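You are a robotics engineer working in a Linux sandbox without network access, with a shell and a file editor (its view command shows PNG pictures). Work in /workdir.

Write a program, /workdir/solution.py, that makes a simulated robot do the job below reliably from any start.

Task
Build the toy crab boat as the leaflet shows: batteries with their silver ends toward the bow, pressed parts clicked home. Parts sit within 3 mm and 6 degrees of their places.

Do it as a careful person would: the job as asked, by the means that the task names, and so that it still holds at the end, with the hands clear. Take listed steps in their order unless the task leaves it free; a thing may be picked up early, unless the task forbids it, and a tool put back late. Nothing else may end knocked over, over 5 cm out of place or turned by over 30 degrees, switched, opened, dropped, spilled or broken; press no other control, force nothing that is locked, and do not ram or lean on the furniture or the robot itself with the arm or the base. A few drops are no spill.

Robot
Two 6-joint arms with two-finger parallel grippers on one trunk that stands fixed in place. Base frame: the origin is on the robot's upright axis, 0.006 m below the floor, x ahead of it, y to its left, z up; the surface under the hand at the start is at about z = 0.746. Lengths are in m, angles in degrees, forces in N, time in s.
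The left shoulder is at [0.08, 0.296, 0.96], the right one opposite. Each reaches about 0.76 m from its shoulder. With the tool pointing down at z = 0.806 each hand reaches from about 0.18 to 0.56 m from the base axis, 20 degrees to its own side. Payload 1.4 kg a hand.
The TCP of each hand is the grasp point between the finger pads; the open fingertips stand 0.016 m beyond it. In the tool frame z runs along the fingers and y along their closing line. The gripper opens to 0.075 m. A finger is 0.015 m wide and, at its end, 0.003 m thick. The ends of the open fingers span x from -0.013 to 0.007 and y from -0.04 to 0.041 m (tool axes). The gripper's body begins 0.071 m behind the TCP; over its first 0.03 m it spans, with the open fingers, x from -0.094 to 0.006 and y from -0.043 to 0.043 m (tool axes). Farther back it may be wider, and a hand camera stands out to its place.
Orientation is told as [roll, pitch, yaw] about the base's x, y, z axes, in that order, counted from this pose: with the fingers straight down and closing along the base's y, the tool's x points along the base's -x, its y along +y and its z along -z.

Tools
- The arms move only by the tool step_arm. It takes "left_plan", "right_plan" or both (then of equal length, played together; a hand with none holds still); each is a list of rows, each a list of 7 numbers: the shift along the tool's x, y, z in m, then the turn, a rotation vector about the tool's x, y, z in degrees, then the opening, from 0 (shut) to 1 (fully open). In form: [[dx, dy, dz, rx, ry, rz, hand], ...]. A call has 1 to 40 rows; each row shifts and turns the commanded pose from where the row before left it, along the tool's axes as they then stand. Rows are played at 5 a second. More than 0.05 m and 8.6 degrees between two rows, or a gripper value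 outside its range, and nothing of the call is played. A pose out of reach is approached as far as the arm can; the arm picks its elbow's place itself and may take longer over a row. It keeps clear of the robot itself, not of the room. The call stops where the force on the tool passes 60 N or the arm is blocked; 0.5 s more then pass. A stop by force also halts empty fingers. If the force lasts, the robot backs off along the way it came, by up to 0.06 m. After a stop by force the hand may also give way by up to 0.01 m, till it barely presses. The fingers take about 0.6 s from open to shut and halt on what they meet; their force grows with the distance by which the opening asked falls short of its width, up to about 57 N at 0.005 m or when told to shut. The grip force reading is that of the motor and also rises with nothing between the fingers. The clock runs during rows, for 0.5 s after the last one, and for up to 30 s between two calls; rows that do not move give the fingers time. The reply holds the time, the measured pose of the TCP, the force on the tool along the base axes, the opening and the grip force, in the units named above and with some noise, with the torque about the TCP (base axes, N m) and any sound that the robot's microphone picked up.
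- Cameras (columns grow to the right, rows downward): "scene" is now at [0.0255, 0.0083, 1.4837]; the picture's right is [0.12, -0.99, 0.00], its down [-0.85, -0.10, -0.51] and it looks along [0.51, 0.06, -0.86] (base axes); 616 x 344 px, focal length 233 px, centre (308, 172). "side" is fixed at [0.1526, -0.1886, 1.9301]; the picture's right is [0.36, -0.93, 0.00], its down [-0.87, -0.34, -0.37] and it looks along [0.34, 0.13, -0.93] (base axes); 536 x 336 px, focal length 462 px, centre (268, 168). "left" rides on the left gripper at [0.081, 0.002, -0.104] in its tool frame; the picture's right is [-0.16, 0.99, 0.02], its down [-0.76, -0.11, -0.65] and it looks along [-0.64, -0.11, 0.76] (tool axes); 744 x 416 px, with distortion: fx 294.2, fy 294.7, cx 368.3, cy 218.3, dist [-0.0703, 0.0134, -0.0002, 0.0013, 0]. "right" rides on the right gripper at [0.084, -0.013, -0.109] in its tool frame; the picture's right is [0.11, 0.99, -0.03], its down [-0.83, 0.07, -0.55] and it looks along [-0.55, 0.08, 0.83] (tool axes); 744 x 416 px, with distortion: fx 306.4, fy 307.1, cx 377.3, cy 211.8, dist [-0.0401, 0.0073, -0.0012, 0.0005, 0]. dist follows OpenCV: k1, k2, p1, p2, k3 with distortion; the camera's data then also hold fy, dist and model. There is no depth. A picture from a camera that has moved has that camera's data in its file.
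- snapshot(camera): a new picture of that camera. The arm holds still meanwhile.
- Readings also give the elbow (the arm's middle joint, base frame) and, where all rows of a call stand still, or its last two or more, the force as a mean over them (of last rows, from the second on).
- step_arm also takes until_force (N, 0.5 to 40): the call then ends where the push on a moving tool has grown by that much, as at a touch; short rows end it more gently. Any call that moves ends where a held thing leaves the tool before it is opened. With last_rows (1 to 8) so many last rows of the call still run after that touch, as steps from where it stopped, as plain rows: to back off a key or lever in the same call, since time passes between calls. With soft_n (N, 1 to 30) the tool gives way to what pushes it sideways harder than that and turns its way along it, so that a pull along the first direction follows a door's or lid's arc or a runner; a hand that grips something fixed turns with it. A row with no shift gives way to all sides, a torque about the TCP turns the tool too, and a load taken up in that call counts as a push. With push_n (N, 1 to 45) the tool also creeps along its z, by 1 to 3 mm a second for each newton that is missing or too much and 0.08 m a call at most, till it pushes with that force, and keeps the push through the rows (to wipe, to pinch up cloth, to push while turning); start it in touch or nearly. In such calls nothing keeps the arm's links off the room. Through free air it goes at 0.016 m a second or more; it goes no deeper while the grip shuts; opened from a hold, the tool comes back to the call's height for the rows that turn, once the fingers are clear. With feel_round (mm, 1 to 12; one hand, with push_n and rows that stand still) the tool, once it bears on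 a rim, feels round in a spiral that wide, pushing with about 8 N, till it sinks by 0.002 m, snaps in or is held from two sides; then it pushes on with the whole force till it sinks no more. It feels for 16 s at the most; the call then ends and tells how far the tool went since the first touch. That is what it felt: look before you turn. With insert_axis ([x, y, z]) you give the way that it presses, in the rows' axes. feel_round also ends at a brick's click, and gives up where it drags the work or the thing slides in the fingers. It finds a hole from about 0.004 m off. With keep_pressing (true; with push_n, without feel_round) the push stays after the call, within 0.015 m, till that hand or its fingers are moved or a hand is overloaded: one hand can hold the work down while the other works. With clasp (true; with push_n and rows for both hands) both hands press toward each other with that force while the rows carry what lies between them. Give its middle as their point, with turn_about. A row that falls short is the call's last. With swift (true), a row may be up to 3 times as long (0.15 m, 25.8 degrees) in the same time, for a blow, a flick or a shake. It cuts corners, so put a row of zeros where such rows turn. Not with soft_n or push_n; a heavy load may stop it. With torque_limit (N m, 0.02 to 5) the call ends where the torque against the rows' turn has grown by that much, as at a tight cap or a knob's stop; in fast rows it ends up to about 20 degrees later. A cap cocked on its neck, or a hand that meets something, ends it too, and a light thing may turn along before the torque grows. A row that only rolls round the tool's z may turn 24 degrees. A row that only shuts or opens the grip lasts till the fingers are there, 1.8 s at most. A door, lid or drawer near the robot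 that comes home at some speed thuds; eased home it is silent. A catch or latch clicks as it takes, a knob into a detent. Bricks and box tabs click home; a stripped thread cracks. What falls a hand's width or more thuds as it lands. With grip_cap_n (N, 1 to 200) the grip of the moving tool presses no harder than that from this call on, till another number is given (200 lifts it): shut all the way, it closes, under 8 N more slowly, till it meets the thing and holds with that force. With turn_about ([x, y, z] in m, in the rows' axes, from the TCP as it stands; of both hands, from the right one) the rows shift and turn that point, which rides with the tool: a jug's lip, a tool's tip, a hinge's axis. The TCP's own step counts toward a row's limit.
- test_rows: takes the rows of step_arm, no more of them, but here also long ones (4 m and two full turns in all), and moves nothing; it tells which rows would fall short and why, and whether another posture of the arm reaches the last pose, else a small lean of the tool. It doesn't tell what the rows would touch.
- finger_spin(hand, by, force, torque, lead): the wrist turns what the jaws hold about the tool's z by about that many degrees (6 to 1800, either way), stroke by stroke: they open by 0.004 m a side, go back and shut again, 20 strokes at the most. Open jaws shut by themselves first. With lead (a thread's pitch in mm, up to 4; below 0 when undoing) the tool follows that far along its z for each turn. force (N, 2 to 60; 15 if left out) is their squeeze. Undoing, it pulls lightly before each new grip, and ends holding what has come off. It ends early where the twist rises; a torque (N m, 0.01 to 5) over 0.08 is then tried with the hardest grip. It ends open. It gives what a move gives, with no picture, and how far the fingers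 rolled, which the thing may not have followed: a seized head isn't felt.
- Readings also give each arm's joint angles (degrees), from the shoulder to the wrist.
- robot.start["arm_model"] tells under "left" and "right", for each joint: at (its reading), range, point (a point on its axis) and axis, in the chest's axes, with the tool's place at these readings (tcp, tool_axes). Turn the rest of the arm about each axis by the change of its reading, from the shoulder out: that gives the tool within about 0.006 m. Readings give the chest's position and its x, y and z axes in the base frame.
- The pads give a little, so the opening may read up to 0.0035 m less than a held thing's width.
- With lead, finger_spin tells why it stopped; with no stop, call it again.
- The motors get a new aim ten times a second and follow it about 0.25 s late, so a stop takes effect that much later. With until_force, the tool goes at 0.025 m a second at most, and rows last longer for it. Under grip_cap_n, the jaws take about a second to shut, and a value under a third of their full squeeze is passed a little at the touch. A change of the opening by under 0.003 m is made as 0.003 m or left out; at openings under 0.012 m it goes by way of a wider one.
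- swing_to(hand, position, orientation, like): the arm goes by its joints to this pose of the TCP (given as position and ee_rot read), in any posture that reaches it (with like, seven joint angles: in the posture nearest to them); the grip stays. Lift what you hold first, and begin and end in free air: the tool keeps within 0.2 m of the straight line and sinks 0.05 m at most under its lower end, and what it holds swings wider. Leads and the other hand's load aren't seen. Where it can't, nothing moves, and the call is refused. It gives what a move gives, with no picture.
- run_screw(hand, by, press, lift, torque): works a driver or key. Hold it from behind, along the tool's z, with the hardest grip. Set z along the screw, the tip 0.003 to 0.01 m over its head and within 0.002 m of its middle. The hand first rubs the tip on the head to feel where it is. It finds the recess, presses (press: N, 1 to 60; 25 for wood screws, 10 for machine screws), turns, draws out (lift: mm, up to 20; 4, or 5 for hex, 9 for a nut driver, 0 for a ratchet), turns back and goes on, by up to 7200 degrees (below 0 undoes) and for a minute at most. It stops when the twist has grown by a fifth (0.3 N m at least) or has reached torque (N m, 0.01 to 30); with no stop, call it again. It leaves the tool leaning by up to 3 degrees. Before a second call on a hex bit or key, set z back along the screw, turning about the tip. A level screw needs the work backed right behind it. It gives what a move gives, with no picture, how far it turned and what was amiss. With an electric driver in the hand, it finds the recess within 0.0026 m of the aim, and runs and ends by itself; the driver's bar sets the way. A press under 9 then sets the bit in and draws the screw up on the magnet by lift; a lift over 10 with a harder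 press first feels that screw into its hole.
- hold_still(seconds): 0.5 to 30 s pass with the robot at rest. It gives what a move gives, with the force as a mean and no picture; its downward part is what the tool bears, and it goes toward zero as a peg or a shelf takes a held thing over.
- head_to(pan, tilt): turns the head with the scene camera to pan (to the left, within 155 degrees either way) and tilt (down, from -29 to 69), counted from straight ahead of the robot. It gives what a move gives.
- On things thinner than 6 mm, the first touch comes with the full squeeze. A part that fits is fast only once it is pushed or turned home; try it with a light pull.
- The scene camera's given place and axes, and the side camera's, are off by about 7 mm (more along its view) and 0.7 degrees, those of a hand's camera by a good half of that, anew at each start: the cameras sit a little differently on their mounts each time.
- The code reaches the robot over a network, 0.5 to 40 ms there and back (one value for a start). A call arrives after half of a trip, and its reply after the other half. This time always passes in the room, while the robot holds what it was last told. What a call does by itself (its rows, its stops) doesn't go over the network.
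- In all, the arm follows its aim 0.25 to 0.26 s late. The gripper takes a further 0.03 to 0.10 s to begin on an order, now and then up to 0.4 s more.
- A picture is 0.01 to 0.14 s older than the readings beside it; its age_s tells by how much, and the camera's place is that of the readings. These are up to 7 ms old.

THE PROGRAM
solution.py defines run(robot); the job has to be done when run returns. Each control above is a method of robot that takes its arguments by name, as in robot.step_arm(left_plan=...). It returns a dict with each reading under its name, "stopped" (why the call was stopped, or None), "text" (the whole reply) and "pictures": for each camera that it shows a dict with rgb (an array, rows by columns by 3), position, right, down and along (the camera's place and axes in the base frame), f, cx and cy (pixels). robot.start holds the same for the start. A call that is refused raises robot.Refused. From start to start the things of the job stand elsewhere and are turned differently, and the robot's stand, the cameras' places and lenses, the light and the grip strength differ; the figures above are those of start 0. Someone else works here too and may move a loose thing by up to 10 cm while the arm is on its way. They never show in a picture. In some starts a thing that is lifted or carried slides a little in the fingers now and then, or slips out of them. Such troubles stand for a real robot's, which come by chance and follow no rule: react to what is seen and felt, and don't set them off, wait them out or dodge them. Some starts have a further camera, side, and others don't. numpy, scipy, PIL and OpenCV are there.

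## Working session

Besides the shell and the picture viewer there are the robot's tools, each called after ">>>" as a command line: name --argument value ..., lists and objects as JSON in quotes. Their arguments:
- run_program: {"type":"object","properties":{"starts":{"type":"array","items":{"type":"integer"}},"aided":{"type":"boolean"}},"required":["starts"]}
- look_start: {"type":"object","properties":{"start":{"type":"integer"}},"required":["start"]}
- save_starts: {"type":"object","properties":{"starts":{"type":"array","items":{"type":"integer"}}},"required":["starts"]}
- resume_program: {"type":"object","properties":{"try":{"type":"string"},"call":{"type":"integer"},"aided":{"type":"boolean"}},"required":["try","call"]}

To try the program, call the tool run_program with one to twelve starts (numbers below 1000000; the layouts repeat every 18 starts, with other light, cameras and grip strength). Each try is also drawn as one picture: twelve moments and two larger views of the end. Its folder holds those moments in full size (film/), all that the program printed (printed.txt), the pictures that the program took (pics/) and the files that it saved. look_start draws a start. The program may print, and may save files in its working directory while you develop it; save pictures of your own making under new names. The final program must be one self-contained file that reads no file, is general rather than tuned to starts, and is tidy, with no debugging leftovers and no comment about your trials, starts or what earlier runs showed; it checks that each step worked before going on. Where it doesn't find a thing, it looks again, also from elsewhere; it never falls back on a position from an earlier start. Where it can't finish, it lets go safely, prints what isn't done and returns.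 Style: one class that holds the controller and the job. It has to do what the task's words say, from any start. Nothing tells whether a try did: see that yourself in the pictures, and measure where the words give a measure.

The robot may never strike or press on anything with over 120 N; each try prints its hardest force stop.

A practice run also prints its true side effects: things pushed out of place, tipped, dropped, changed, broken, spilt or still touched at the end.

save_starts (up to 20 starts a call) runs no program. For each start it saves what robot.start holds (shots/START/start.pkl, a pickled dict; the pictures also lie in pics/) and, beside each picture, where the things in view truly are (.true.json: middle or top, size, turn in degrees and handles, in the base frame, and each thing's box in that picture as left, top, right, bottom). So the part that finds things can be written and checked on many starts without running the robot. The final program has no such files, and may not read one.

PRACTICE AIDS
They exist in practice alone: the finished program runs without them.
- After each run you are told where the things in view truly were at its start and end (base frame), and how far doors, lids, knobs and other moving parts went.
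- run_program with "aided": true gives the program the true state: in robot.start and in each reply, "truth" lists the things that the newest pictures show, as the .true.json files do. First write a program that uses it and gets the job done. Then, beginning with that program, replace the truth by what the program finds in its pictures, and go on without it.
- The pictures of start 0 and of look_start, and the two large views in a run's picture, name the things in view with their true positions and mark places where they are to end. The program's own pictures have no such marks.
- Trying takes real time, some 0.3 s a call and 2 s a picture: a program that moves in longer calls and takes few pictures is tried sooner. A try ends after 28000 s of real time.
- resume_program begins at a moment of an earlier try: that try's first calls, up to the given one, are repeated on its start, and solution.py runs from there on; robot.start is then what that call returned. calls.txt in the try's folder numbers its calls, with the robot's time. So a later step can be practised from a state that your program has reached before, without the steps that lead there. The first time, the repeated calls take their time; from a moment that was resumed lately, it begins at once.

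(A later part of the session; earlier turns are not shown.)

View /tmp/sheet.jpg

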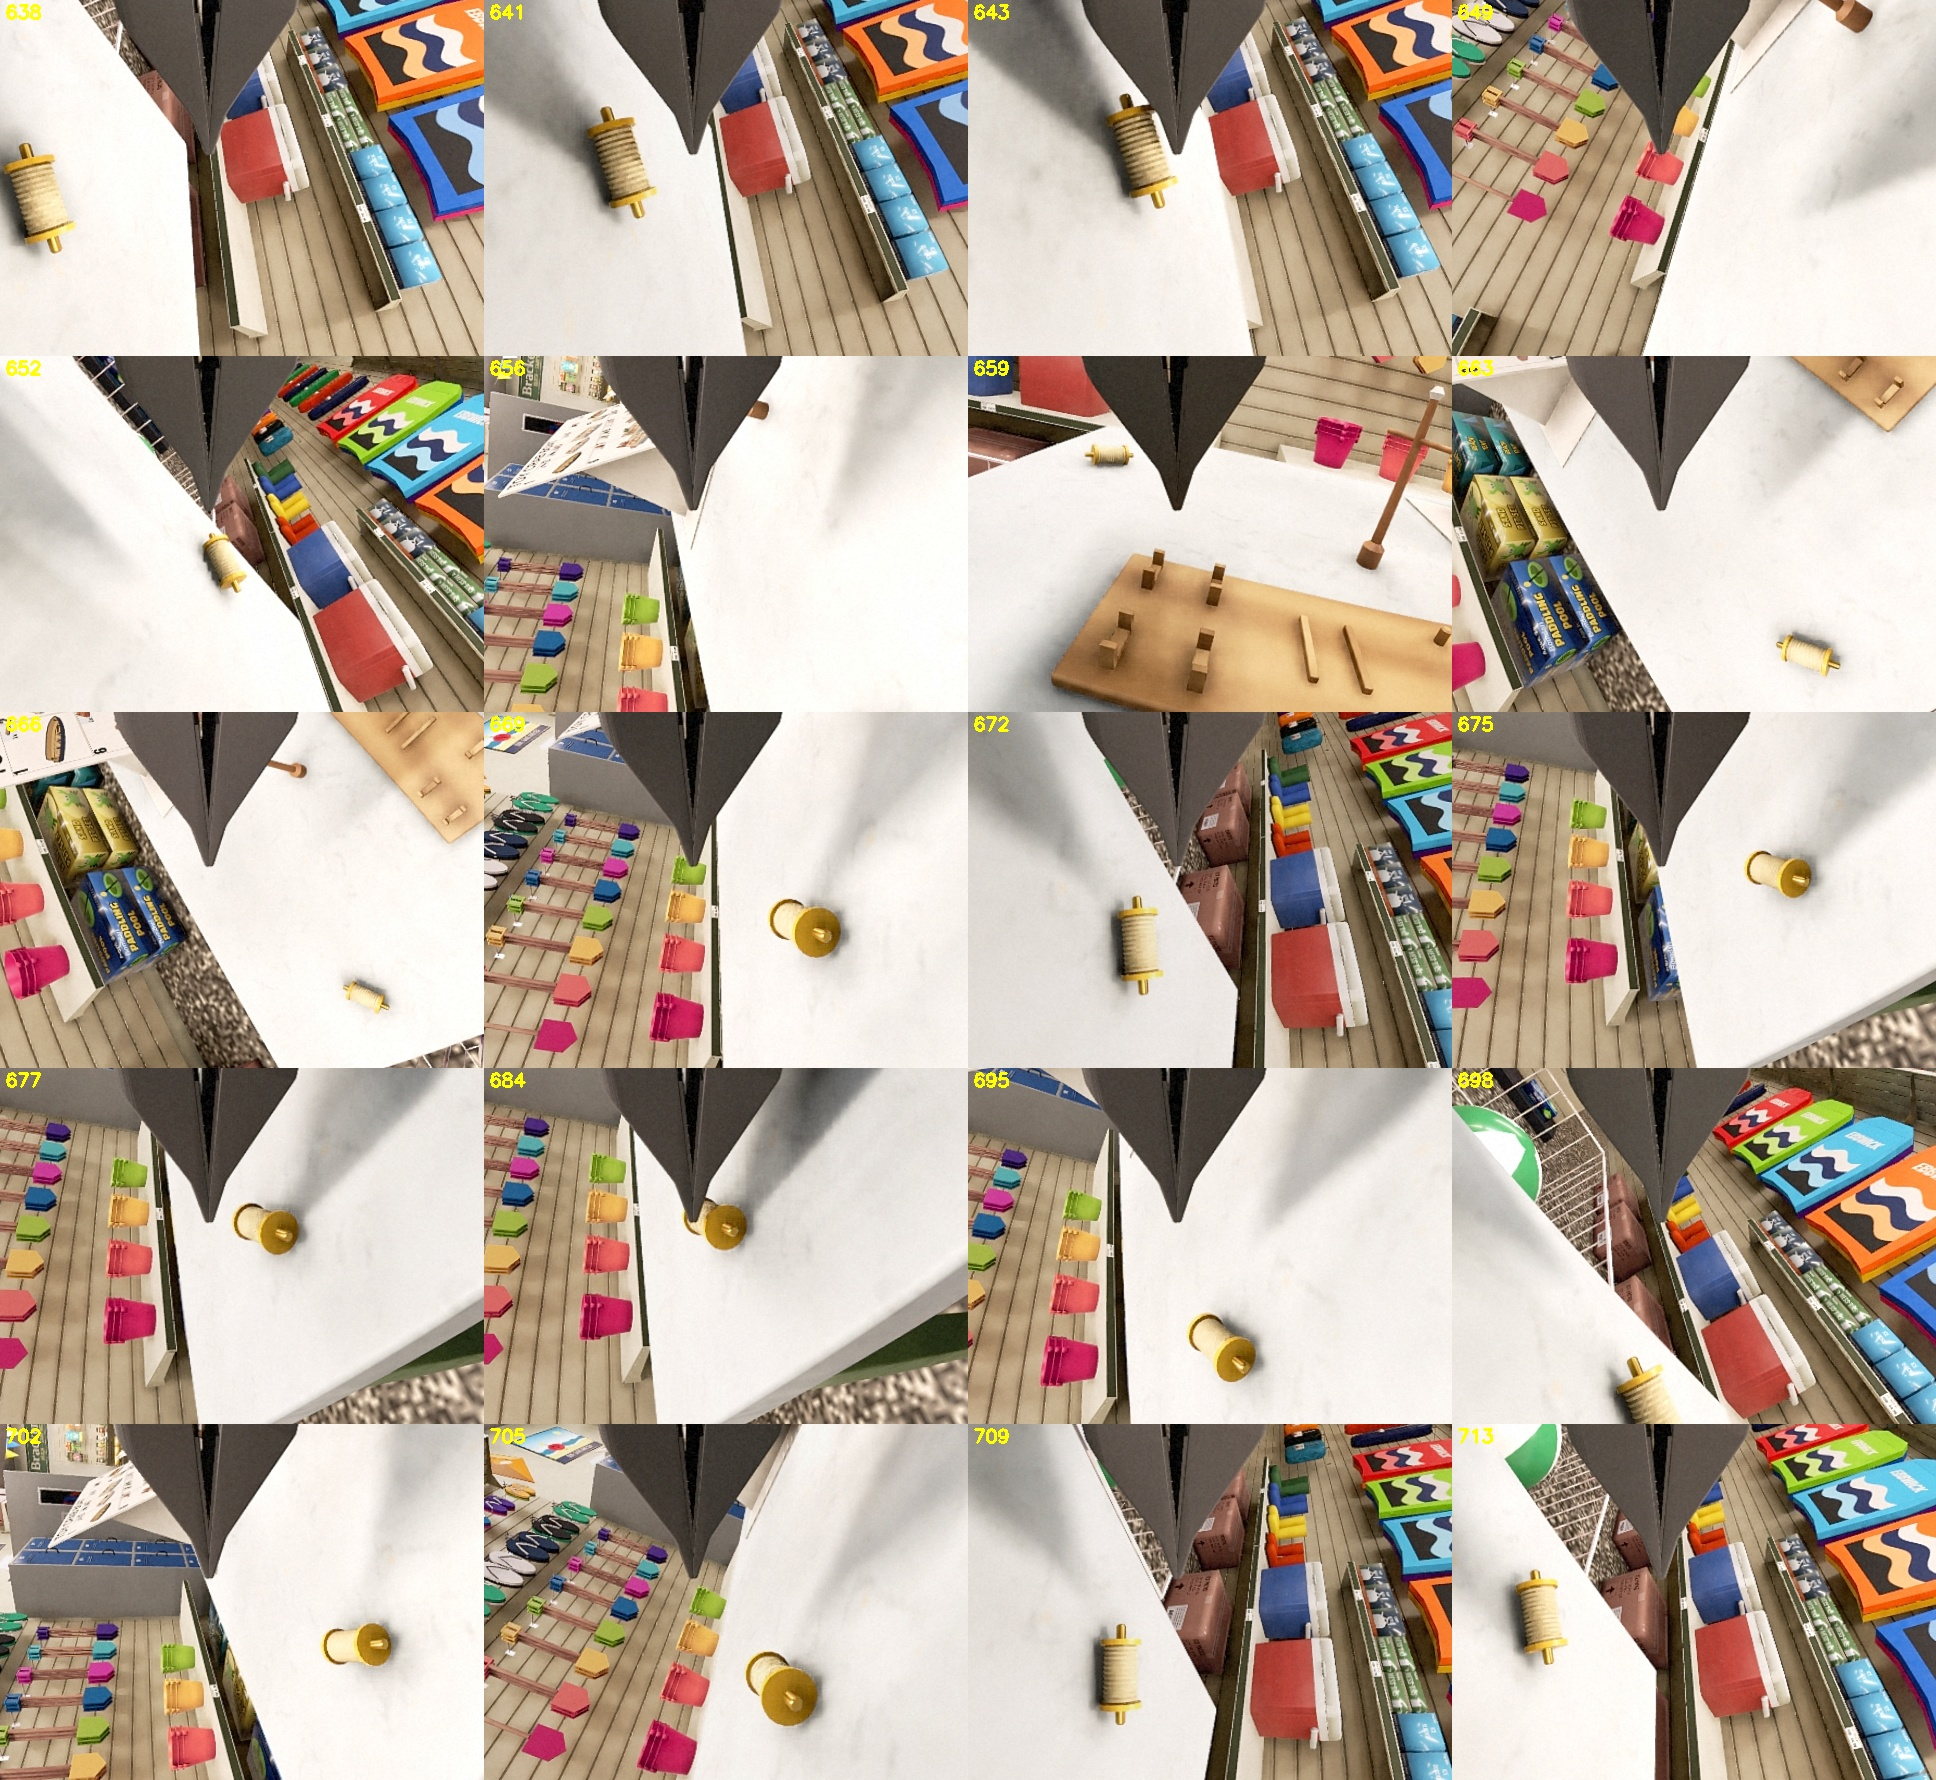

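```bash
cd /workdir; cat src/64_handle.py
```

```text
    # ------------------------------------------------------------ taking and leaving parts

    def set_fingers(self, arm, opening, **options):
        arm.asked = opening
        self.play(arm, [arm.aim] * 4, **options)

    def holding(self, arm):
        """Whether the hand still has its part; keeps the part's pose up to date."""
        part = arm.held
        if part:
            part.pose = self.tool(arm) @ arm.grasp
            if arm.opening < min(arm.width - 4, 2.5):
                lowest = carry(part.pose, part.mesh.corners)[:, 2].min()
                part.pose = shift(z=ground_under(part.pose[None, :3, 3], self.others(part))[0][0] - lowest) @ part.pose
                part.sure, arm.held = False, None
        return bool(arm.held)

    def let_go(self, arm):
        """Opens the hand a little, then as wide as leaves it most room, and draws it back along its fingers."""
        self.holding(arm)
        arm.held = None
        way, obstacles = self.tool(arm) @ WAY_BACK, self.obstacles(arm)
        openings = np.clip(arm.width + np.array([24, 18, 12, 8, 5]), arm.opening + 5, FULL_OPENING)
        rooms = [ball_room(obstacles, way, hand_balls(arm, opening), 10, False).min() for opening in openings]
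        self.set_fingers(arm, openings[-1])
        self.set_fingers(arm, openings[np.argmax(rooms)])
        self.slide(arm, shift(z=2) @ self.tool(arm) @ shift(z=-BACK_OFF))

    def sight(self, arm, part):
        """Fits a part to a picture of the hand that is about to touch it, unless it is hidden there.

        Gives its pose as that arm reckons it, and how well it fits."""
        view, known = self.look(arm), part.pose
        reckoned = view.pose
        fit = self.refit(part, [view], upright_spread(known, 2, 0.7, 0.7, 4))
        if fit.counts[0] < 25:
            part.pose = known
            return known, 1
        return reckoned @ inverse(view.pose) @ part.pose, fit.scores[0]

    def reach(self, arm, tool, loose=1, pace=12):
        """Goes straight to a tool pose, and settles the pads there."""
        if apart(tool, self.tool(arm))[0] > 4:
            self.slide(arm, tool, pace)
        self.settle(arm, tool @ PAD, PAD, np.diag([1, 1, 0.6, 40, 40, 40]) / loose, 5)

    def approach(self, part, move, side):
        """Takes the hand to its place at a part from one side; gives the part's pose in the hand, or None."""
        arm, start = move.arm, part.pose
        self.park(self.other(arm))
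        arm.asked = move.opening
        if not self.travel(arm, solve_arm(arm.root, pose(at=BACK_OFF * side) @ start @ move.grip)):
            return None
        reckoned, score = self.sight(arm, part)
        far, turned = apart(part.pose @ move.grip, start @ move.grip)
        if score < 0.27 or far > 8 or turned > 12:
            part.pose, part.sure = start, False
            return None
        for back, loose in ((16, 2.5 if move.opening else 1.2), (0, 1), (0, 1)):
            if not back and reach_doubt(arm.joints) > 1:
                closer, score = self.sight(arm, part)
                reckoned = closer if 0.27 < score < 1 else reckoned
            self.reach(arm, pose(at=back * side) @ reckoned @ move.grip, loose)
        off = ((self.tool(arm) - reckoned @ move.grip) @ PAD)[:3, 3]
        if move.opening and off[:2] @ side[:2] > 1.2:  # the slanting fingers have met the table early
            self.reach(arm, shift(z=np.clip(off[2] + 1.2, 1.2, 3.2)) @ reckoned @ move.grip)
        return inverse(self.tool(arm)) @ reckoned

    def grip(self, part, move):
        """Shuts the fingers on a part as planned; tells whether they have it."""
        arm, grasp = move.arm, self.approach(part, move, -(part.pose @ move.grip)[:3, 2])
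        if grasp is None:
            return False
        for squeeze in (7, 40):
            self.set_fingers(arm, 0, grip_cap_n=squeeze)
        if move.centre is not None:
            line, centre = grasp[:3, :3] @ move.grip[:3, 1], carry(grasp, move.centre)
            grasp = pose(at=centre * (1, 0, 1)) @ nudge([0, 0, 0, *np.cross(line, Y)]) @ pose(at=-centre) @ grasp
        arm.held, arm.grasp, arm.first_grasp, arm.width, arm.match = part, grasp, grasp, move.width, 1
        least, most = (-np.inf, 5) if move.centre is None else (-4.5, 5 if part.kind == "drum" else 2.5)
        if self.holding(arm) and least < arm.opening - move.width < most:
            return True
        part.sure = False
        self.let_go(arm)
        return False

    def pick(self, part, move):
        """Takes a part as planned and lifts it; tells whether the hand has it."""
        if not self.grip(part, move):
            return False
        arm = move.arm
        opening, aside = arm.opening, sidestep(arm, self.tool(arm), obstacles_of(self.others(part)))
        if aside.any():
            self.slide(arm, pose(at=aside + 6 * Z) @ self.tool(arm), 4)
        self.slide(arm, shift(z=LIFT) @ self.tool(arm))
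        if not self.holding(arm):
            self.let_go(arm)
            return False
        if abs(arm.opening - opening) > 0.5:
            self.see_grasp(arm, [self.look(arm)])
            arm.match = 1
        return True

    def see_grasp(self, arm, views, base=None):
        """Sees how the held part lies in the hand, whose own picture is the first; tells whether the part showed.

        A part that has slid between the pads is sought along them."""
        part, tool = arm.held, views[0].pose @ inverse(arm.mount)

        def guesses(doubt, grasps):
            return [(doubt, tool @ grasp, grasp_spread(part.mesh, grasp) / (1 if doubt else 5)) for grasp in grasps]

        likely = guesses(0, [arm.first_grasp]) + guesses(0.05, [arm.grasp])
        if base and arm.match == 1:
            likely += guesses(0.12, arm.grasp @ part.mimics)
        sags = pose(at=np.outer(np.arange(5, min(part.mesh.radius, 45), 5), -unit(tool[2, :3] * (1, 0, 1))))
        slides = PAD @ nudge(self.rng.normal(size=(20, 6)) * (4, 0, 4, 0, 0.2, 0)) @ inverse(PAD)
        slides = np.vstack([sags, pose(at=ASIDES[:, [0, 2, 1]]), slides]) @ arm.grasp
        enough = np.clip(0.8 * arm.match, 0.2, 0.52 if part.mesh.radius > 20 else 0.3)
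        fit = self.best_fit(part, views, likely, base, True, guesses(0.12, slides), enough)
        arm.grasp, arm.match = arm.mount @ inverse(views[0].pose) @ part.pose, fit.score
        arm.first_grasp = arm.grasp if fit.doubt else arm.first_grasp
        return fit.score > 0.15

    def force_lead(self, arm, point, forces):
        """How far the aim has to be ahead of the joints for the hand to lean on a point with each force."""
        levers = np.degrees(jacobian(arm_frames(arm.root, self.posture(arm)), point)[:3]) / 1000
        return np.array(forces) @ levers / STIFFNESS

    def push(self, arm, point, forces, aim=None):
        """Leans on a point that the hand touches with one force after the other, on top of an aim."""
        aims = (arm.joints if aim is None else aim) + self.force_lead(arm, point, forces)
        leads = np.transpose(apart(tool_pose(arm.root, aims), tool_pose(arm.root, arm.joints)))
        allowed = (leads < MOST_LEAD).all(1)
        return self.play(arm, np.clip([arm.aim, *aims[allowed]], JOINT_LOW - 3, JOINT_HIGH + 3))

    def set_down(self, arm, goal):
        """Puts the held part on the table."""
        part = arm.held
        if self.travel(arm, solve_arm(arm.root, shift(z=LIFT) @ goal @ inverse(arm.grasp))) and self.holding(arm):
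            planned = goal @ inverse(arm.grasp)
            self.see_grasp(arm, [self.look(arm)])
            if apart(planned @ arm.grasp, goal)[1] > 8:
                goal = shift(z=-carry(planned @ arm.grasp, part.mesh.corners)[:, 2].min()) @ planned @ arm.grasp
            self.slide(arm, shift(z=5) @ goal @ inverse(arm.grasp))
            self.settle(arm, shift(z=5) @ goal, arm.grasp, np.diag([.2, .2, .4, 50, 50, 10]), 4)
            self.slide(arm, shift(z=-2) @ goal @ inverse(arm.grasp), 4)
            self.push(arm, goal[:3, 3], [0 * Z])
            if self.holding(arm):
                self.let_go(arm)
                rest = levelled(part, part.pose)
                if apart(rest, part.pose)[1] > 15:
                    rest, part.sure = shift(z=-carry(rest, part.mesh.corners)[:, 2].min()) @ rest, False
                part.pose = rest

    def rake(self, part, move):
        """Slides a part over the table with the shut fingers."""
        arm = move.arm
        if self.approach(part, move, Z) is not None:
            start, tip = self.tool(arm), carry(self.tool(arm), FINGERTIP)
            forces = np.outer(np.arange(8) > 0, unit(move.stroke)) - 2.5 * Z
            postures = solve_arm(arm.root, pose(at=np.linspace(0, move.stroke, 8) - 3 * Z) @ start)
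            self.glide(arm, postures + self.force_lead(arm, tip, forces), 3)
            gone = (carry(self.tool(arm), FINGERTIP) - tip) * (1, 1, 0)
            self.slide(arm, shift(z=LIFT) @ self.tool(arm))
            part.pose, part.sure = pose(at=0.7 * gone) @ part.pose, False

    # ------------------------------------------------------------ putting parts in

    def line_up(self, arm, step):
        """Sees the held part and its seat with both cameras; gives the seat as this arm reckons it, or None."""
        views = [self.look(arm), self.look(self.other(arm))]
        reckoned = views[0].pose
        if not self.holding(arm):
            return None
        self.see_boat(views, arm.held)
        seen, seat = self.see_grasp(arm, views, self.named(step.base)), self.seat_of(arm.held, step)
        return reckoned @ inverse(views[0].pose) @ seat if seen and apart(seat, arm.held.pose)[1] < 25 else None

    def shoulder_arc(self, arm, point, rise):
        """The turn of the shoulder that raises a point by so much: its degrees and its pose."""
        frames = arm_frames(arm.root, self.posture(arm))
        degrees = rise / jacobian(frames, point)[2, 1]
        return degrees, frames[1] @ turn(Y, degrees) @ inverse(frames[1])

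    def hover(self, arm, mouth, loose):
        """Settles the held part where the shoulder alone will take it down into its seat's mouth."""
        over = self.shoulder_arc(arm, mouth[:3, 3], 5)[1] @ mouth
        drift = (over - mouth)[:2, 3] / 5
        swing = np.clip(arm.held.mesh.radius * (arm.held.kind != "mast"), 15, 120) / 0.5
        allowed = np.diag([1 / 0.4, 1 / 0.4, 1 / 2.5, max(swing / 3, 30), max(swing / 3, 30), swing]) / loose
        allowed[:2, 2] = -drift * allowed[0, 0]
        return self.settle(arm, over, arm.grasp, allowed)

    def height_over(self, arm, seat):
        return (self.tool(arm) @ arm.grasp - seat)[2, 3]

    def bow(self, arm, point, rise):
        """Raises or lowers a point by the shoulder alone, so that the other joints stay stuck where they are."""
        shoulder, degrees = np.eye(6)[1], self.shoulder_arc(arm, point, rise)[0]
        lead = friction_lead(arm.joints, np.sign(degrees))[1]
        start = self.resting_aim(arm) * (1 - shoulder) + arm.joints * shoulder
        self.play(arm, start + np.outer(lead + degrees * np.array([0, .25, .5, .75, 1, 1]), shoulder))

    def twist_in(self, arm, seat):
        """Lowers the deck and twists it to and fro till it has sunk over both its pegs; tells whether it has."""
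        self.bow(arm, seat[:3, 3], -self.height_over(arm, seat))
        aim, wrist, last = arm.aim, np.eye(6)[5], 0
        for twist in (0, *TWISTS):
            if self.height_over(arm, seat) > 2.5:
                self.push(arm, seat[:3, 3], -2 * Z, aim + np.outer([*np.linspace(last, twist, 4), twist], wrist))
                last = twist
        self.play(arm, [np.where(wrist, arm.joints, aim)])
        return self.height_over(arm, seat) < 3.4

    def rub(self, arm, seat, depth):
        """Leans a part that rests on its seat's rim this way and that, ever harder, till it has sunk to that depth."""
        point, aim, last = seat[:3, 3], arm.aim, 0 * Z
        ways = turn(Z, heading(point - arm.root[:3, 3]))[:3, :2].T
        along, across = -np.sign(ways @ (self.tool(arm) @ arm.grasp - seat)[:3, 3])[:, None] * ways
        for way, beyond in ((along, -0.7), (across, 1.5), (-across, 1.5), (across, -0.3), (along, 0.7), (-along, 0.7)):
            for force in np.outer((1.2, 1.6, 2, 2.5, 3, 3.5), way):
                off = (self.tool(arm) @ arm.grasp - seat)[:3, 3]
                if off[2] > depth and off @ way < beyond and not self.clicks:
                    ramp = np.linspace(last, force, 3 + int(length(force - last)))[1:]
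                    if not self.push(arm, point, [*ramp, force], aim):
                        return
                    last = force
        self.push(arm, point, [last / 2, 0 * Z, 0 * Z], aim)

    def caught(self, arm, step, pressed=False):
        """Whether the held light is seen to be on its peg, on which it hardly sinks before it is pressed.

        Once pressed it may stick and would lift the wheelhouse, so then only a clear miss counts."""
        part, views = arm.held, [self.look(arm), self.look(self.other(arm))]
        if not self.holding(arm):
            return False
        self.see_boat(views, part)
        part.pose = views[0].pose @ inverse(arm.mount) @ arm.grasp
        self.refit(part, views, grasp_spread(part.mesh, arm.grasp) / 20, self.named(step.base), True)
        off = (part.pose - self.seat_of(part, step))[:3, 3]
        if pressed:
            return length(off[:2]) < 7 and off[2] > -3
        return length(off[:2]) < (2.2 if off[2] < step.entry * self.scale - 1.2 else 1.3)

    def insert(self, arm, step, seat):
        """Lowers the held part from over its seat; tells whether it went in."""
        if step.kind == "deck":
            return self.twist_in(arm, seat) or self.clicks > 0
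        entry, point = step.entry * self.scale, seat[:3, 3]
        self.bow(arm, point, entry - 4 - self.height_over(arm, seat))
        if self.height_over(arm, seat) > entry - 2.5:
            self.push(arm, point, np.outer([1, 2, 2], -Z), arm.aim)
        if step.kind in SIDE_LIGHTS:
            return self.clicks > 0 or self.caught(arm, step)
        if entry - 2.5 < self.height_over(arm, seat) < entry + 5:
            self.rub(arm, seat, entry - 2.5)
        if step.drop + 2 < self.height_over(arm, seat) < entry - 1.5:
            self.slide(arm, shift(z=step.drop - self.height_over(arm, seat)) @ self.tool(arm), 3)
        if step.drop + 1 < self.height_over(arm, seat) < entry - 1.5 and not len(step.press):
            self.press_home(arm, (3,))
        return self.height_over(arm, seat) < entry - 1.5 or self.clicks > 0

    def press_home(self, arm, forces):
        """Presses down harder and harder, leaning a little the hand's way, till something clicks or it slips off."""
        frames = arm_frames(arm.root, self.posture(arm))
        point = carry(frames[6], FINGERTIP)
        lean = unit(point - frames[3, :3, 3]) * (1, 1, 0)
        way, aim, last = lean * min(1, 0.18 / length(lean)) - Z, arm.aim, 0
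        for force in forces:
            drift = carry(self.tool(arm), FINGERTIP) - point
            if not self.clicks and length(drift[:2]) < 11 and drift[2] > -27:
                if not self.push(arm, point, np.outer([*np.linspace(last, force, 4)[1:], force], way), aim):
                    return
                last = force
        self.push(arm, point, np.outer(np.linspace(last, 0, 5)[1:], way), aim)

    def watch(self, arm, goal, entry, eyes):
        """Takes the other hand's camera to where it sees the held part go to its goal; adds that place to the eyes."""
        part, watcher, tool = arm.held, self.other(arm), goal @ inverse(arm.grasp)
        worker = [arm_bodies(arm_frames(arm.root, solve_arm(arm.root, place)), arm.opening, arm.mount, False)
                  for place in (shift(z=entry) @ tool, tool, tool @ shift(z=-BACK_OFF))]
        points = carry(shift(z=[0, entry + 5]) @ goal, surface_points(part.mesh, 40)[0]).reshape(-1, 3)
        watcher.asked = 0
        obstacles = obstacles_of(sum(worker, self.scene() + [self.trunk]))
        for _ in range(3):
            plan = plan_view(watcher, points, self.others(part) + worker[0], obstacles,
                             [(tool @ arm.mount)[:3, 3]] + eyes[-1:], 130 + 80 * (part.kind in BIG), self.rng)
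            if plan.posture is not None and self.travel(watcher, plan.posture):
                eyes.append((self.tool(watcher) @ watcher.mount)[:3, 3])
                return
            self.park(watcher)

    def thread(self, arm, step, goal):
        """Lines the held part up and lowers it, again and again a little aside, till it goes in.

        Gives how high over its seat it has come to rest, or None."""
        entry, obstacles, eyes, miss = step.entry * self.scale, obstacles_of(self.others(arm.held)), [], 0
        outward = turn(Z, heading(goal[:3, 3] - arm.root[:3, 3]))[:3, 0]
        for attempt, asides in enumerate(PROBES):
            if (attempt % 2 == 0 or miss > 10) and self.holding(arm):
                self.watch(arm, goal, entry, eyes)
            for loose in (2, 1, 1, 1)[attempt > 0:]:
                seat, was = self.line_up(arm, step), self.tool(arm)
                if seat is None or not self.fits_in(arm, shift(z=step.drop + np.array([2, entry])) @ seat, obstacles):
                    return None
                mouth = shift(z=entry - 0.5) @ seat
                if apart(seat, was @ arm.grasp)[1] > 2.5:
                    self.slide(arm, shift(z=9) @ mouth @ inverse(arm.grasp), 4)
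                miss = self.hover(arm, mouth, loose)
                if self.clicks:
                    return 0
                far, turned = apart(was, self.tool(arm))
                if np.isinf(miss) or loose == 1 and miss < 2 and far * reach_doubt(arm.joints) < 4 and turned < 3:
                    break
            for number, aside in enumerate(asides):
                miss = self.hover(arm, pose(at=aside * outward) @ mouth, 1) if number else miss
                if miss > 10 and not self.clicks or not self.holding(arm):
                    break
                if self.clicks or self.insert(arm, step, seat):
                    return self.height_over(arm, seat) if self.holding(arm) else None
                self.bow(arm, seat[:3, 3], 6)
                self.swing(arm, np.clip(arm.aim, JOINT_LOW - 2, JOINT_HIGH + 2))
        return None

    def seat(self, part, step, move):
        """Takes the held part to its seat, with the other hand's camera watching, and puts it in."""
        arm, entry, goal = move.arm, step.entry * self.scale, shift(z=-step.drop) @ move.goal
        above = solve_arm(arm.root, shift(z=entry + 25) @ move.goal @ inverse(arm.grasp))
        if not (self.travel(arm, above) and self.holding(arm)):
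            return
        self.slide(arm, shift(z=entry + 14) @ goal @ inverse(arm.grasp))
        height, eyes = self.thread(arm, step, goal), [arm, self.other(arm)]
        if height is not None and len(step.press) and not self.clicks:
            self.park(eyes.pop())
            self.press_home(arm, (3, 7, 12, 18) + (26, 34, 42) * (part.kind in BIG))
            if step.kind in SIDE_LIGHTS and not self.clicks:
                if self.caught(arm, step, True):
                    self.press_home(arm, (10, 18, 24, 30, 36, 42))
                else:
                    height = None
        if height is None:
            self.slide(arm, shift(z=20) @ self.tool(arm))
            self.park(self.other(arm))
            return
        self.push(arm, goal[:3, 3], [-Z])
        self.let_go(arm)
        self.check_seat(part, step, [self.look(one) for one in eyes], height > step.drop + 0.5)

    def fits_in(self, arm, places, obstacles):
        """Whether the hand reaches, and has room, with its part in all of these places."""
        tools = places @ inverse(arm.grasp)
        return (joint_room(solve_arm(arm.root, tools) - arm.faults[0]).min() > -1
                and ball_room(obstacles, tools, hand_balls(arm, arm.opening), 1).min() > -1)

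    def tamp(self, part, step):
        """Presses a part that lies in its seat with the shut fingers, till it clicks."""
        for point in self.scale * step.press:
            if part.clicked or not self.engaged(part, step):
                return
            point = carry(inverse(self.seat_of(part, step)) @ self.goal_of(step), point)
            obstacles = obstacles_of(self.scene() + [self.trunk])
            move = cheapest(plan_tamp(arm, part, point, obstacles, self.rng) for arm in self.arms.values())
            if move:
                if self.approach(part, move, Z) is not None:
                    self.bow(move.arm, carry(part.pose, point), -5)
                    self.press_home(move.arm, (4, 10, 17) + (25, 33, 40, 47, 54) * (part.kind not in SIDE_LIGHTS))
                    self.slide(move.arm, shift(z=BACK_OFF) @ self.tool(move.arm))
                self.check_seat(part, step, [self.look(move.arm)])

    def drive(self, part, step):
        """Grips a light anew on its peg, as upright as can be, and presses it home; a slanting hand gives way."""
        seat, grips = self.seat_of(part, step), Record(**vars(part.grips))
        grips.costs = grips.costs + (angle(grips.tools[:, :3, 2], -Z) / 12) ** 2
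        upright, obstacles = Record(twins=AS_IT_IS, axis=Z, grips=grips), obstacles_of(self.others(part) + [self.trunk])
        move = best_move(self.arms.values(), upright, seat, seat @ lookalikes(part, 10), 0, obstacles)
        if move and self.grip(part, move):
            self.press_home(move.arm, (4, 10, 18, 24, 30, 36, 42, 48, 54))
            self.push(move.arm, seat[:3, 3], [-Z])
            self.let_go(move.arm)
        self.check_seat(part, step, [self.look(move.arm)] if move else ())

    def swivel(self, part, step):
        """Turns a part on its peg: the fingers lead it loosely by a flat, then shut on it; tells whether they did."""
        flat = Record(twins=AS_IT_IS, axis=None, grips=grips_of(part, self.scale, self.arms["left"], FLATS))
        obstacles = obstacles_of(self.others(part) + [self.trunk])
        for share in (1, 0.5):
            goal = part.pose @ turn(Z, share * heading((inverse(part.pose) @ self.seat_of(part, step))[:3, 0]))
            move = best_move(self.arms.values(), flat, part.pose, goal[None], 0, obstacles)
            grasp = self.approach(part, move, -(part.pose @ move.grip)[:3, 2]) if move else None
            if grasp is not None:
                arm, swing = move.arm, turn(Z, heading((inverse(part.pose) @ goal)[:3, 0]))
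                tool, arm.width, part.pose = self.tool(arm) @ grasp @ swing @ move.grip, move.width, part.pose @ swing
                self.set_fingers(arm, move.width + 8)
                self.reach(arm, tool, 0.7, 4)
                self.set_fingers(arm, 0, grip_cap_n=10)
                self.let_go(arm)
                self.check_seat(part, step, [self.look(arm)])
                return True
        return False

    def check_seat(self, part, step, views=(), felt_high=False):
        """Sees how a part lies at its seat; it counts as seated unless another pose fits clearly better."""
        part.clicked = len(step.press) > 0 and self.clicks > 0
        views = views if part.clicked else self.close_views(part, views)
        self.see_boat(views, part)
        seat, swivels = self.seat_of(part, step), part.kind in FLATS
        snug, loose = (upright_spread(seat, *spread) + swivel_spread(part.mesh, 0 * Z, Z, 8 * swivels)
                       for spread in ((0.5, 0.4, 0.5, 1), (2, 3, 6, 6)))
        guesses = [(0, seat, snug)] + [(0.02, seat @ turn(Z, way), snug) for way in SWINGS if swivels]
        if not part.clicked:
            goal = self.goal_of(step)
            guesses += [(0.07, shift(z=rise) @ seat, loose) for rise in (0, step.entry / 2)]
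            guesses += [(-0.02 if felt_high else 0.02, place @ inverse(goal) @ seat, 4 * snug)
                        for place in goal @ cocked(part, step.entry)]
        beside = [(0.12, pose(at=aside) @ seat, loose) for aside in ASIDES if not part.clicked]
        fit = self.best_fit(part, views, guesses, self.named(step.base), False, beside, 0.55)
        part.sure = fit.score > 0.25 or part.clicked
        off = carry(part.pose, part.mesh.middle) - carry(self.seat_of(part, step), part.mesh.middle)
        # A creel's round back doesn't show how it leans, but it lies this low only with its whole base in the frame.
        if part.clicked or part.kind == "creel" and length(off) < 2.5 and off[2] < 1.6:
            part.pose = self.seat_of(part, step)
```

```bash
cd /workdir; cat src/66_job.py; cat src/62_look.py
```

```text
    # ------------------------------------------------------------ choosing moves

    def named(self, kind):
        return next(thing for thing in self.things if thing.kind == kind)

    def goal_of(self, step):
        """Where a step's part sits in the boat."""
        base = self.named(step.base)
        place = base.pose if base.fitted else self.goal_of(next(one for one in STEPS if one.kind == step.base))
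        return place @ pose(at=self.scale * step.at)

    def seat_of(self, part, step):
        """Of the poses that look like the goal, the one nearest to the part's."""
        seats = self.goal_of(step) @ lookalikes(part, 1)
        return seats[apart(seats, part.pose)[1].argmin()]

    def seated(self, part, step):
        middle = pose(at=part.mesh.middle)
        far, turned = apart(part.pose @ middle, self.seat_of(part, step) @ middle)
        return far < 2.2 and turned < 4

    def engaged(self, part, step):
        """Whether a part has begun to go in all round, so that it can be pressed home."""
        off = carry(part.pose, part.mesh.corners) - carry(self.seat_of(part, step), part.mesh.corners)
        light = part.kind in SIDE_LIGHTS
        near = length(off.mean(0)[:2]) < 5 and length(off).max() < (13 if light else 10)
        return near and (light or off[:, 2].max() < step.entry * self.scale - 0.5)

    def on_peg(self, part, step):
        goal = self.goal_of(step)
        return part.kind in FLATS and apart(part.pose, goal)[0] < 2.5 and angle(part.pose[:3, 2], goal[:3, 2]) < 4

    def errand(self, part, step):
        """What the planning of a part's way to its seat needs."""
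        part.grips = part.grips or grips_of(part, self.scale, self.arms["left"])
        return Record(part=part, goals=shift(z=step.drop) @ self.goal_of(step) @ lookalikes(part, 10),
                      rise=step.entry + 25, obstacles=obstacles_of(self.others(part) + [self.trunk]))

    def plan_direct(self, errand, start, limit=np.inf):
        return best_move(self.arms.values(), errand.part, start, errand.goals, errand.rise, errand.obstacles, limit)

    def onward_costs(self, errand, stops):
        """About what it costs to go on to the seat from each stop."""
        costs = link_costs(self.arms.values(), errand.part, stops, errand.goals, errand.rise, errand.obstacles)
        return np.minimum(costs, 100 + length(stops[:, :2, 3] - (380, 0)) / 20)

    def plan_stop(self, errand, limit=np.inf):
        """A move to a free place on the table from which the part can go on, if it costs less than limit."""
        arms, part, obstacles = self.arms.values(), errand.part, errand.obstacles
        starts = part.pose @ lookalikes(part, 10)
        lying = angle(starts[:, None, 2, :3], part.rests[:, 2, :3]).min(0).argmin()
        stops = free_stops(part, part.rests[sorted({0, lying})], self.top, obstacles, self.rng, 200)
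        toward, onward = link_costs(arms, part, stops, starts, LIFT, obstacles), self.onward_costs(errand, stops)
        if onward.min() < 100 < min((toward + onward).min(), limit):
            onward = np.minimum(onward + 100, 100 + link_costs(arms, part, stops, stops[onward < 100], LIFT))
        crowd = np.maximum(110 - obstacles[1].query(stops[:, :3, 3] + 90 * Z)[0], 0) / 20
        total, best = toward + onward, None
        for tried, number in enumerate(np.argsort(total + crowd)):
            if tried >= (6 if limit < 100 else 30) or not total[number] < limit:
                break
            first = best_move(arms, part, part.pose, stops[number] @ lookalikes(part, 10), LIFT, obstacles, limit)
            if first:
                second = onward[number] < 100 and self.plan_direct(errand, first.goal, limit - first.cost)
                cost = first.cost + (second.cost if second else max(onward[number], 100))
                if cost < limit:
                    best, limit = first, cost
        if limit > 200 and lying >= DESIGNS[part.kind].usual:
            return self.plan_tumble(errand, starts) or best
        return best

    def plan_tumble(self, errand, starts):
        """A move that turns a part over, toward upright if it can, and leaves it to tip onto another face."""
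        arms, part, obstacles = self.arms.values(), errand.part, errand.obstacles
        ups = unit(self.rng.normal(size=(3000, 3)))
        tipped = standing_poses(part.mesh, ups[angle(ups[:, None], starts[:, 2, :3]).min(1) > 60])
        stops = free_stops(part, tipped, self.top, obstacles, self.rng, 6000 // len(starts))
        total = link_costs(arms, part, stops, starts, LIFT, obstacles) + angle(stops[:, :3, 2], Z) / 2
        moves = (best_move(arms, part, part.pose, stops[number] @ lookalikes(part, 10), LIFT, obstacles, 35)
                 for number in total.argsort()[:30] if np.isfinite(total[number]))
        return next(filter(None, moves), None)

    def free_stop(self, errand, arm, start, grip):
        """A free place on the table where an arm can leave a part, lying as at start, that it holds by this grip."""
        part = errand.part
        middle = carry(start, part.mesh.middle)
        rest = shift(-middle[0], -middle[1], -carry(start, part.mesh.corners)[:, 2].min()) @ start
        stops = free_stops(part, rest[None], self.top, errand.obstacles, self.rng, 1500)
        tools = stops @ grip
        cost = posture_cost(arm, np.array([tools, shift(z=LIFT) @ tools, tools @ shift(z=-BACK_OFF)])).max(0)
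        cost[ball_room(errand.obstacles, shift(z=8) @ tools, hand_balls(arm, 60, True), 6) < 2] = np.inf
        kept = np.flatnonzero(np.isfinite(cost))[:150]
        return stops[kept[(cost[kept] + self.onward_costs(errand, stops[kept])).argmin()]] if len(kept) else None

    def plan_fetch(self, errand):
        """A move by a rough grip to a free place on the table."""
        move = cheapest(plan_snatch(arm, errand.part, errand.obstacles, self.rng) for arm in 3 * [*self.arms.values()])
        if not move or move.cost > 24 + 2 * errand.part.moves:
            return None
        move.goal = self.free_stop(errand, move.arm, errand.part.pose, move.grip)
        return None if move.goal is None else move

    # ------------------------------------------------------------ the job

    def advance(self, part, step, may_seat=True):
        """Takes a part to its seat or to a handier place, or rakes it nearer; tells whether there was such a move."""
        errand, start = self.errand(part, step), part.pose
        part.moves += 1
        move = direct = may_seat and self.plan_direct(errand, start)
        if not direct or direct.cost > (30 if part.kind == "mast" else 18):
            move = self.plan_stop(errand, 1.15 * direct.cost if direct else np.inf) or direct or self.plan_fetch(errand)
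        if not move:
            move = cheapest(plan_rake(arm, part, self.top, errand.obstacles, self.rng) for arm in self.arms.values())
            if move:
                self.rake(part, move)
            return bool(move)
        arm, picked = move.arm, self.pick(part, move)
        if picked:
            self.seat(part, step, move) if move is direct else self.set_down(arm, move.goal)
        for _ in range(3):
            if self.holding(arm):
                stop = self.free_stop(errand, arm, start @ move.grip @ arm.grasp, inverse(arm.grasp))
                self.set_down(arm, start if stop is None else stop)
                part.sure = False
        if move.centre is None:
            part.sure = False
        else:
            far, turned = apart(part.grips.tools, (lookalikes(part, 30) @ move.hold)[:, None])
            part.grips.costs += (1 if picked else 2) * ((far < 12) & (turned < 20)).any(0)
        return not arm.held

    def fetch(self, part):
        """Brings a part to a handier place ahead of its turn."""
        step = next(step for step in STEPS if step.kind == part.kind)
        return (part.sure or self.locate(part)) and self.advance(part, step, False) and (part.sure or self.locate(part))

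    def loose_parts(self):
        return [thing for thing in self.scene() if thing.kind in HOLDS and thing.kind not in BIG and not thing.fitted]

    def make_room(self, part):
        """Takes away the nearest loose part that may be in the way of another; tells whether it did."""
        near = sorted(self.loose_parts(), key=lambda thing: apart(thing.pose, part.pose)[0])
        return any(self.fetch(thing) for thing in near if 0 < apart(thing.pose, part.pose)[0] < 130 + part.mesh.radius)

    def gather(self):
        """Fetches the parts that would lie out of reach behind the finished boat."""
        boat = [new_thing(step.kind, self.scale, self.goal_of(step)) for step in STEPS]
        keel = carry(self.named("hull").pose, np.outer(np.linspace(-180, 180, 19), X))
        for _ in range(3):
            for part in sorted(self.loose_parts(), key=lambda thing: -length(thing.pose[:3, 3] - keel[9])):
                shoulder = min((arm.root for arm in self.arms.values()), key=lambda root: apart(root, part.pose)[0])
                line = np.linspace(part.pose[:2, 3], shoulder[:2, 3], 30)[3:]
                if length(line[:, None] - keel[:, :2]).min() < 90:
                    part.grips = part.grips or grips_of(part, self.scale, self.arms["left"])
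                    obstacles = obstacles_of(self.others(part) + boat)
                    if not best_move(self.arms.values(), part, part.pose, part.pose[None], LIFT, obstacles, 24):
                        self.fetch(part)

    def fit_part(self, part, step):
        """Does one step of the leaflet; whatever goes wrong, it looks and goes on from what it sees."""
        self.clicks = nudged = stuck = 0
        light = step.kind in SIDE_LIGHTS
        for _ in range(22):
            if stuck == 3 or any(arm.held for arm in self.arms.values()) or not (part.sure or self.locate(part)):
                break
            if self.seated(part, step) and (self.clicks or not len(step.press)):
                part.fitted = True
                break
            nudged += 1
            if nudged < (9 if light else 4) and len(step.press) and self.engaged(part, step):
                if light and nudged % 3:
                    self.drive(part, step)
                else:
                    self.tamp(part, step)
            elif not (nudged < 6 and self.on_peg(part, step) and self.swivel(part, step)):
                nudged = 0
                if not self.advance(part, step):
                    if stuck:
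                        self.make_room(part)
                    part.sure, stuck = False, stuck + 1
        return part.fitted

    def review(self):
        """Sees that later steps have not turned the parts that swivel; gives those that it can't set right."""
        undone = []
        for step in STEPS:
            if step.kind in FLATS:
                part = self.named(step.kind)
                part.fitted = False
                self.check_seat(part, step)
                undone += [] if self.fit_part(part, step) else [step]
        return undone

    def explore(self):
        """Calibrates the arms and finds the kit; tells whether the hull and the deck were found."""
        for _ in range(3):
            views = self.survey()
            self.find_table(views, self.calibrate(views))
            if self.find_big_things(views):
                self.find_parts(views)
                return True
        return False

    def assemble(self, undone):
        """Does the steps one after the other, and strikes each off the list."""
        for step in list(undone):
            if step.kind == "deck":
                self.gather()
            spare = [thing for thing in self.things if thing.kind == step.kind and not thing.fitted]
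            if not self.fit_part(max(spare, key=lambda thing: thing.sure), step):
                return
            del undone[0]
        undone += self.review()

    def build(self):
        """Does the whole job and leaves the hands clear of it."""
        undone = list(STEPS)
        try:
            if self.explore():
                self.assemble(undone)
        except (ValueError, IndexError, cv2.error) as error:
            print("Stopped, as a measurement failed:", error)
        for arm in self.arms.values():
            if self.holding(arm):
                self.slide(arm, shift(z=-2 * LIFT) @ self.tool(arm), until_force=15)
                self.let_go(arm)
            self.park(arm)
        print("Not fitted: " + ", ".join(step.kind for step in undone) if undone else "The boat is built.")


def run(robot):
    BoatBuilder(robot).build()
    # ------------------------------------------------------------ looking

    def snapshot(self, arm):
        """A picture from an arm's camera, with the state of both arms."""
        reply = self.robot.snapshot(camera=arm.hand)
        self.listen(reply)
        view = new_view(reply["pictures"][arm.hand])
        view.hand, view.arms = arm.hand, dict(zip(self.arms, copies(self.arms.values())))
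        return view

    def look(self, arm):
        """A picture from an arm's camera, with the pose that the calibrated arm gives it."""
        view = self.snapshot(arm)
        frames = arm_frames(arm.root, self.posture(arm))
        view.pose = frames[6] @ arm.mount
        outward = np.r_[unit((frames[3] - frames[1])[:3, 3]) @ view.pose[:3, :3], 0, 0, 0] * reach_doubt(arm.joints)
        view.slack = np.diag(np.repeat([0.7, 0.002], 3) ** 2) + np.outer(outward, outward)
        view.robot = [body for one in self.arms.values() for body in self.bodies_of(one, one is arm)]
        view.white, view.odds = arm.white, arm.odds
        return view

    def park(self, arm):
        """Takes an arm out of the way; the other one goes first if it has to."""
        for one in (arm, self.other(arm), arm):
            parked = mirrored(one.hand, PARKED)
            if not one.held and (abs(self.posture(one) - parked).max() < 6 or self.travel(one, parked)) and one is arm:
                return

    def others(self, *without):
        return [thing for thing in self.scene() if not among(thing, without)]

    def look_at(self, points, part, count, distance, views=()):
        """Adds so many pictures of the points to the views, from different sides; the part hides nothing."""
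        views = list(views)
        arm = min((arm for arm in self.arms.values() if not arm.held),
                  key=lambda arm: length(points.mean(0) - arm.root[:3, 3]))
        arm.asked = 0
        self.park(self.other(arm))
        for _ in range(count):
            plan = plan_view(arm, points, self.others(part), self.obstacles(arm), [view.pose[:3, 3] for view in views],
                             distance, self.rng)
            if plan.posture is not None and self.travel(arm, plan.posture):
                views.append(self.look(arm))
        return views

    def close_views(self, part, views=()):
        """Makes up two close pictures of a part."""
        points = carry(part.pose, surface_points(part.mesh, 24)[0])
        return self.look_at(points, part, 2 - len(views), 120 + part.mesh.radius, views) if len(views) < 2 else views

    def spots_round(self, part, middle, reach, spacing):
        """Places within reach of a point on which a part could lie."""
        spots = grid(middle - reach, middle + reach, spacing).reshape(-1, 3)
        spots = spots[inside(self.top, spots) > 0]
        spots[:, 2], owners = ground_under(spots, self.others(part))
        return spots[np.array([thing.kind != "leaflet" for thing in self.others(part)] + [True])[owners]]

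    def search(self, part, views, middle, reach):
        """Seeks a part within reach of a point, however it may lie."""
        scene, spots = self.others(part), self.spots_round(part, middle, reach, 12 if part.kind in BIG else 4)
        for view in views:
            index_colours(view, self.top, scene)
        found = []
        for rests, count, lean in ((part.rests[:2], 8, 0), (part.rests, 20, 10)):
            if not found or found[0].score < 0.52:
                found += filter(None, [find_thing(views, part, spots, scene, rests, self.rng, count, lean)])
        return max(found, key=lambda one: one.score, default=None)

    def inspect(self, part, place):
        """Takes two close looks at a place where a part may lie, and fits the part to them."""
        part.pose = place
        views = self.close_views(part)
        if not views:
            return views
        if (abs(carry(inverse(self.named("hull").pose), place[:3, 3])[:2]) < (230, 70)).all():
            self.see_boat(views, part)
        found = best_mimic(views, part, fitted(views, part, place, self.others(part), 4), self.others(part), 4)
        if found.score < 0.55:
            rival = self.search(part, views, carry(place, part.mesh.middle), 14)
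            found = rival if rival and rival.score > found.score + 0.08 else found
        mistakable = part.kind == "ballast" or carry(found.pose, part.mesh.corners)[:, 2].min() > 3
        part.pose, part.sure = found.pose, found.score > (0.45 if mistakable else 0.36)
        return views

    def locate(self, part):
        """Looks where a part should be, then round that place, and at last all over the table."""
        place, views = part.pose, []
        middle = self.named("hull").pose[:3, 3] + 100 * X if place is None else carry(place, part.mesh.middle)
        if place is not None:
            views = self.inspect(part, place)
        cells = grid((300, -600), (750, 650), 200).reshape(-1, 3)
        cells = cells[length(cells - middle).argsort()]
        for cell, reach in [(middle, 50), (middle, 140)] + [(cell, 120) for cell in cells]:
            spots = self.spots_round(part, cell, reach, reach / 6) + 6 * Z
            if part.sure or len(spots) < 20:
                continue
            part.pose, views = place, views[-4:]
            for _ in range(1 if reach < 100 else 3):
                unseen = ~view_ranks(views[-2:], spots, self.others(part), 2).any(0) if views else []
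                views = self.look_at(spots[unseen] if np.sum(unseen) > 8 else spots, part, 1, 130 + reach / 2, views)
            found = views and self.search(part, views, cell, reach)
            views += self.inspect(part, found.pose) if found else []
        part.pose = part.pose if part.sure else place
        return part.sure

    def see_boat(self, views, part):
        """Fits the boat, which slides on its slipway, to pictures that were taken for a part."""
        boat = [thing for thing in self.others(part) if thing.fitted]
        hull = boat[0]
        for _ in range(3):
            cameras, places, fits = [view.pose for view in views], np.array([thing.pose for thing in boat]), []
            for ahead in (0, -7, 7):
                place_all(views + boat, [*cameras, *pose(at=ahead * hull.pose[:3, 0]) @ places])
                movers = camera_movers(views) + [(boat, upright_spread(hull.pose, 4, 0.2, 0.2, 1))]
                fit = fit_edges(views, self.scene() + [TABLE], boat, movers, (20, 12, 6), lights=LIGHTS)
                fits.append((fit.scores @ fit.counts / (fit.counts.sum() + 60), [one.pose for one in views + boat]))
            score, best = max(fits, key=lambda fit: fit[0])
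            place_all(views + boat, best if score > 0.25 else [*cameras, *places])
            if apart(hull.pose, places[0])[0] < 4:
                break

    def refit(self, part, views, spread, base=None, held=False):
        """Fits a part to new pictures, and with it the boat, by the base that the part goes on.

        A held part rides with the first view."""
        bodies, movers = [part], camera_movers(views) + [([part], spread)]
        if held:
            movers[0][0].append(part)
        if base:
            bodies.append(base)
            boat = [thing for thing in self.others(part) if thing.fitted]
            movers.append((boat, upright_spread(boat[0].pose, 1, 0.3, 0.3, 0.5)))
        focus = None if part.kind in BIG else carry(part.pose, part.mesh.middle * (1, 1, 0))
        raised = carry(part.pose, part.mesh.corners)[:, 2].min() > 3
        reaches = (18, 10, 5, 3)[bool(base) or all(np.trace(view.slack) < 4 for view in views):]
        return fit_edges(views, self.scene() + [TABLE], bodies, movers, reaches, focus=focus,
                         lights=LIGHTS[:4 if raised else 1])

    def best_fit(self, part, views, guesses, base, held=False, more=(), enough=0):
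        """Fits a part from each guess (a doubt, a pose and its spread), and from more while none is good enough.

        The part, the views and the boat stay as the best fit leaves them."""
        movers, fits = views + self.scene(), []
        before = [one.pose for one in movers]
        for doubt, place, spread in [*guesses, *more]:
            if len(fits) < len(guesses) or max(fit.score for fit in fits) < enough:
                place_all(movers + [part], before + [place])
                score = self.refit(part, views, spread, base, held).scores[0]
                fits.append(Record(score=score - doubt, doubt=doubt, places=[one.pose for one in movers]))
        best = max(fits, key=lambda fit: fit.score)
        place_all(movers, best.places)
        return best
```

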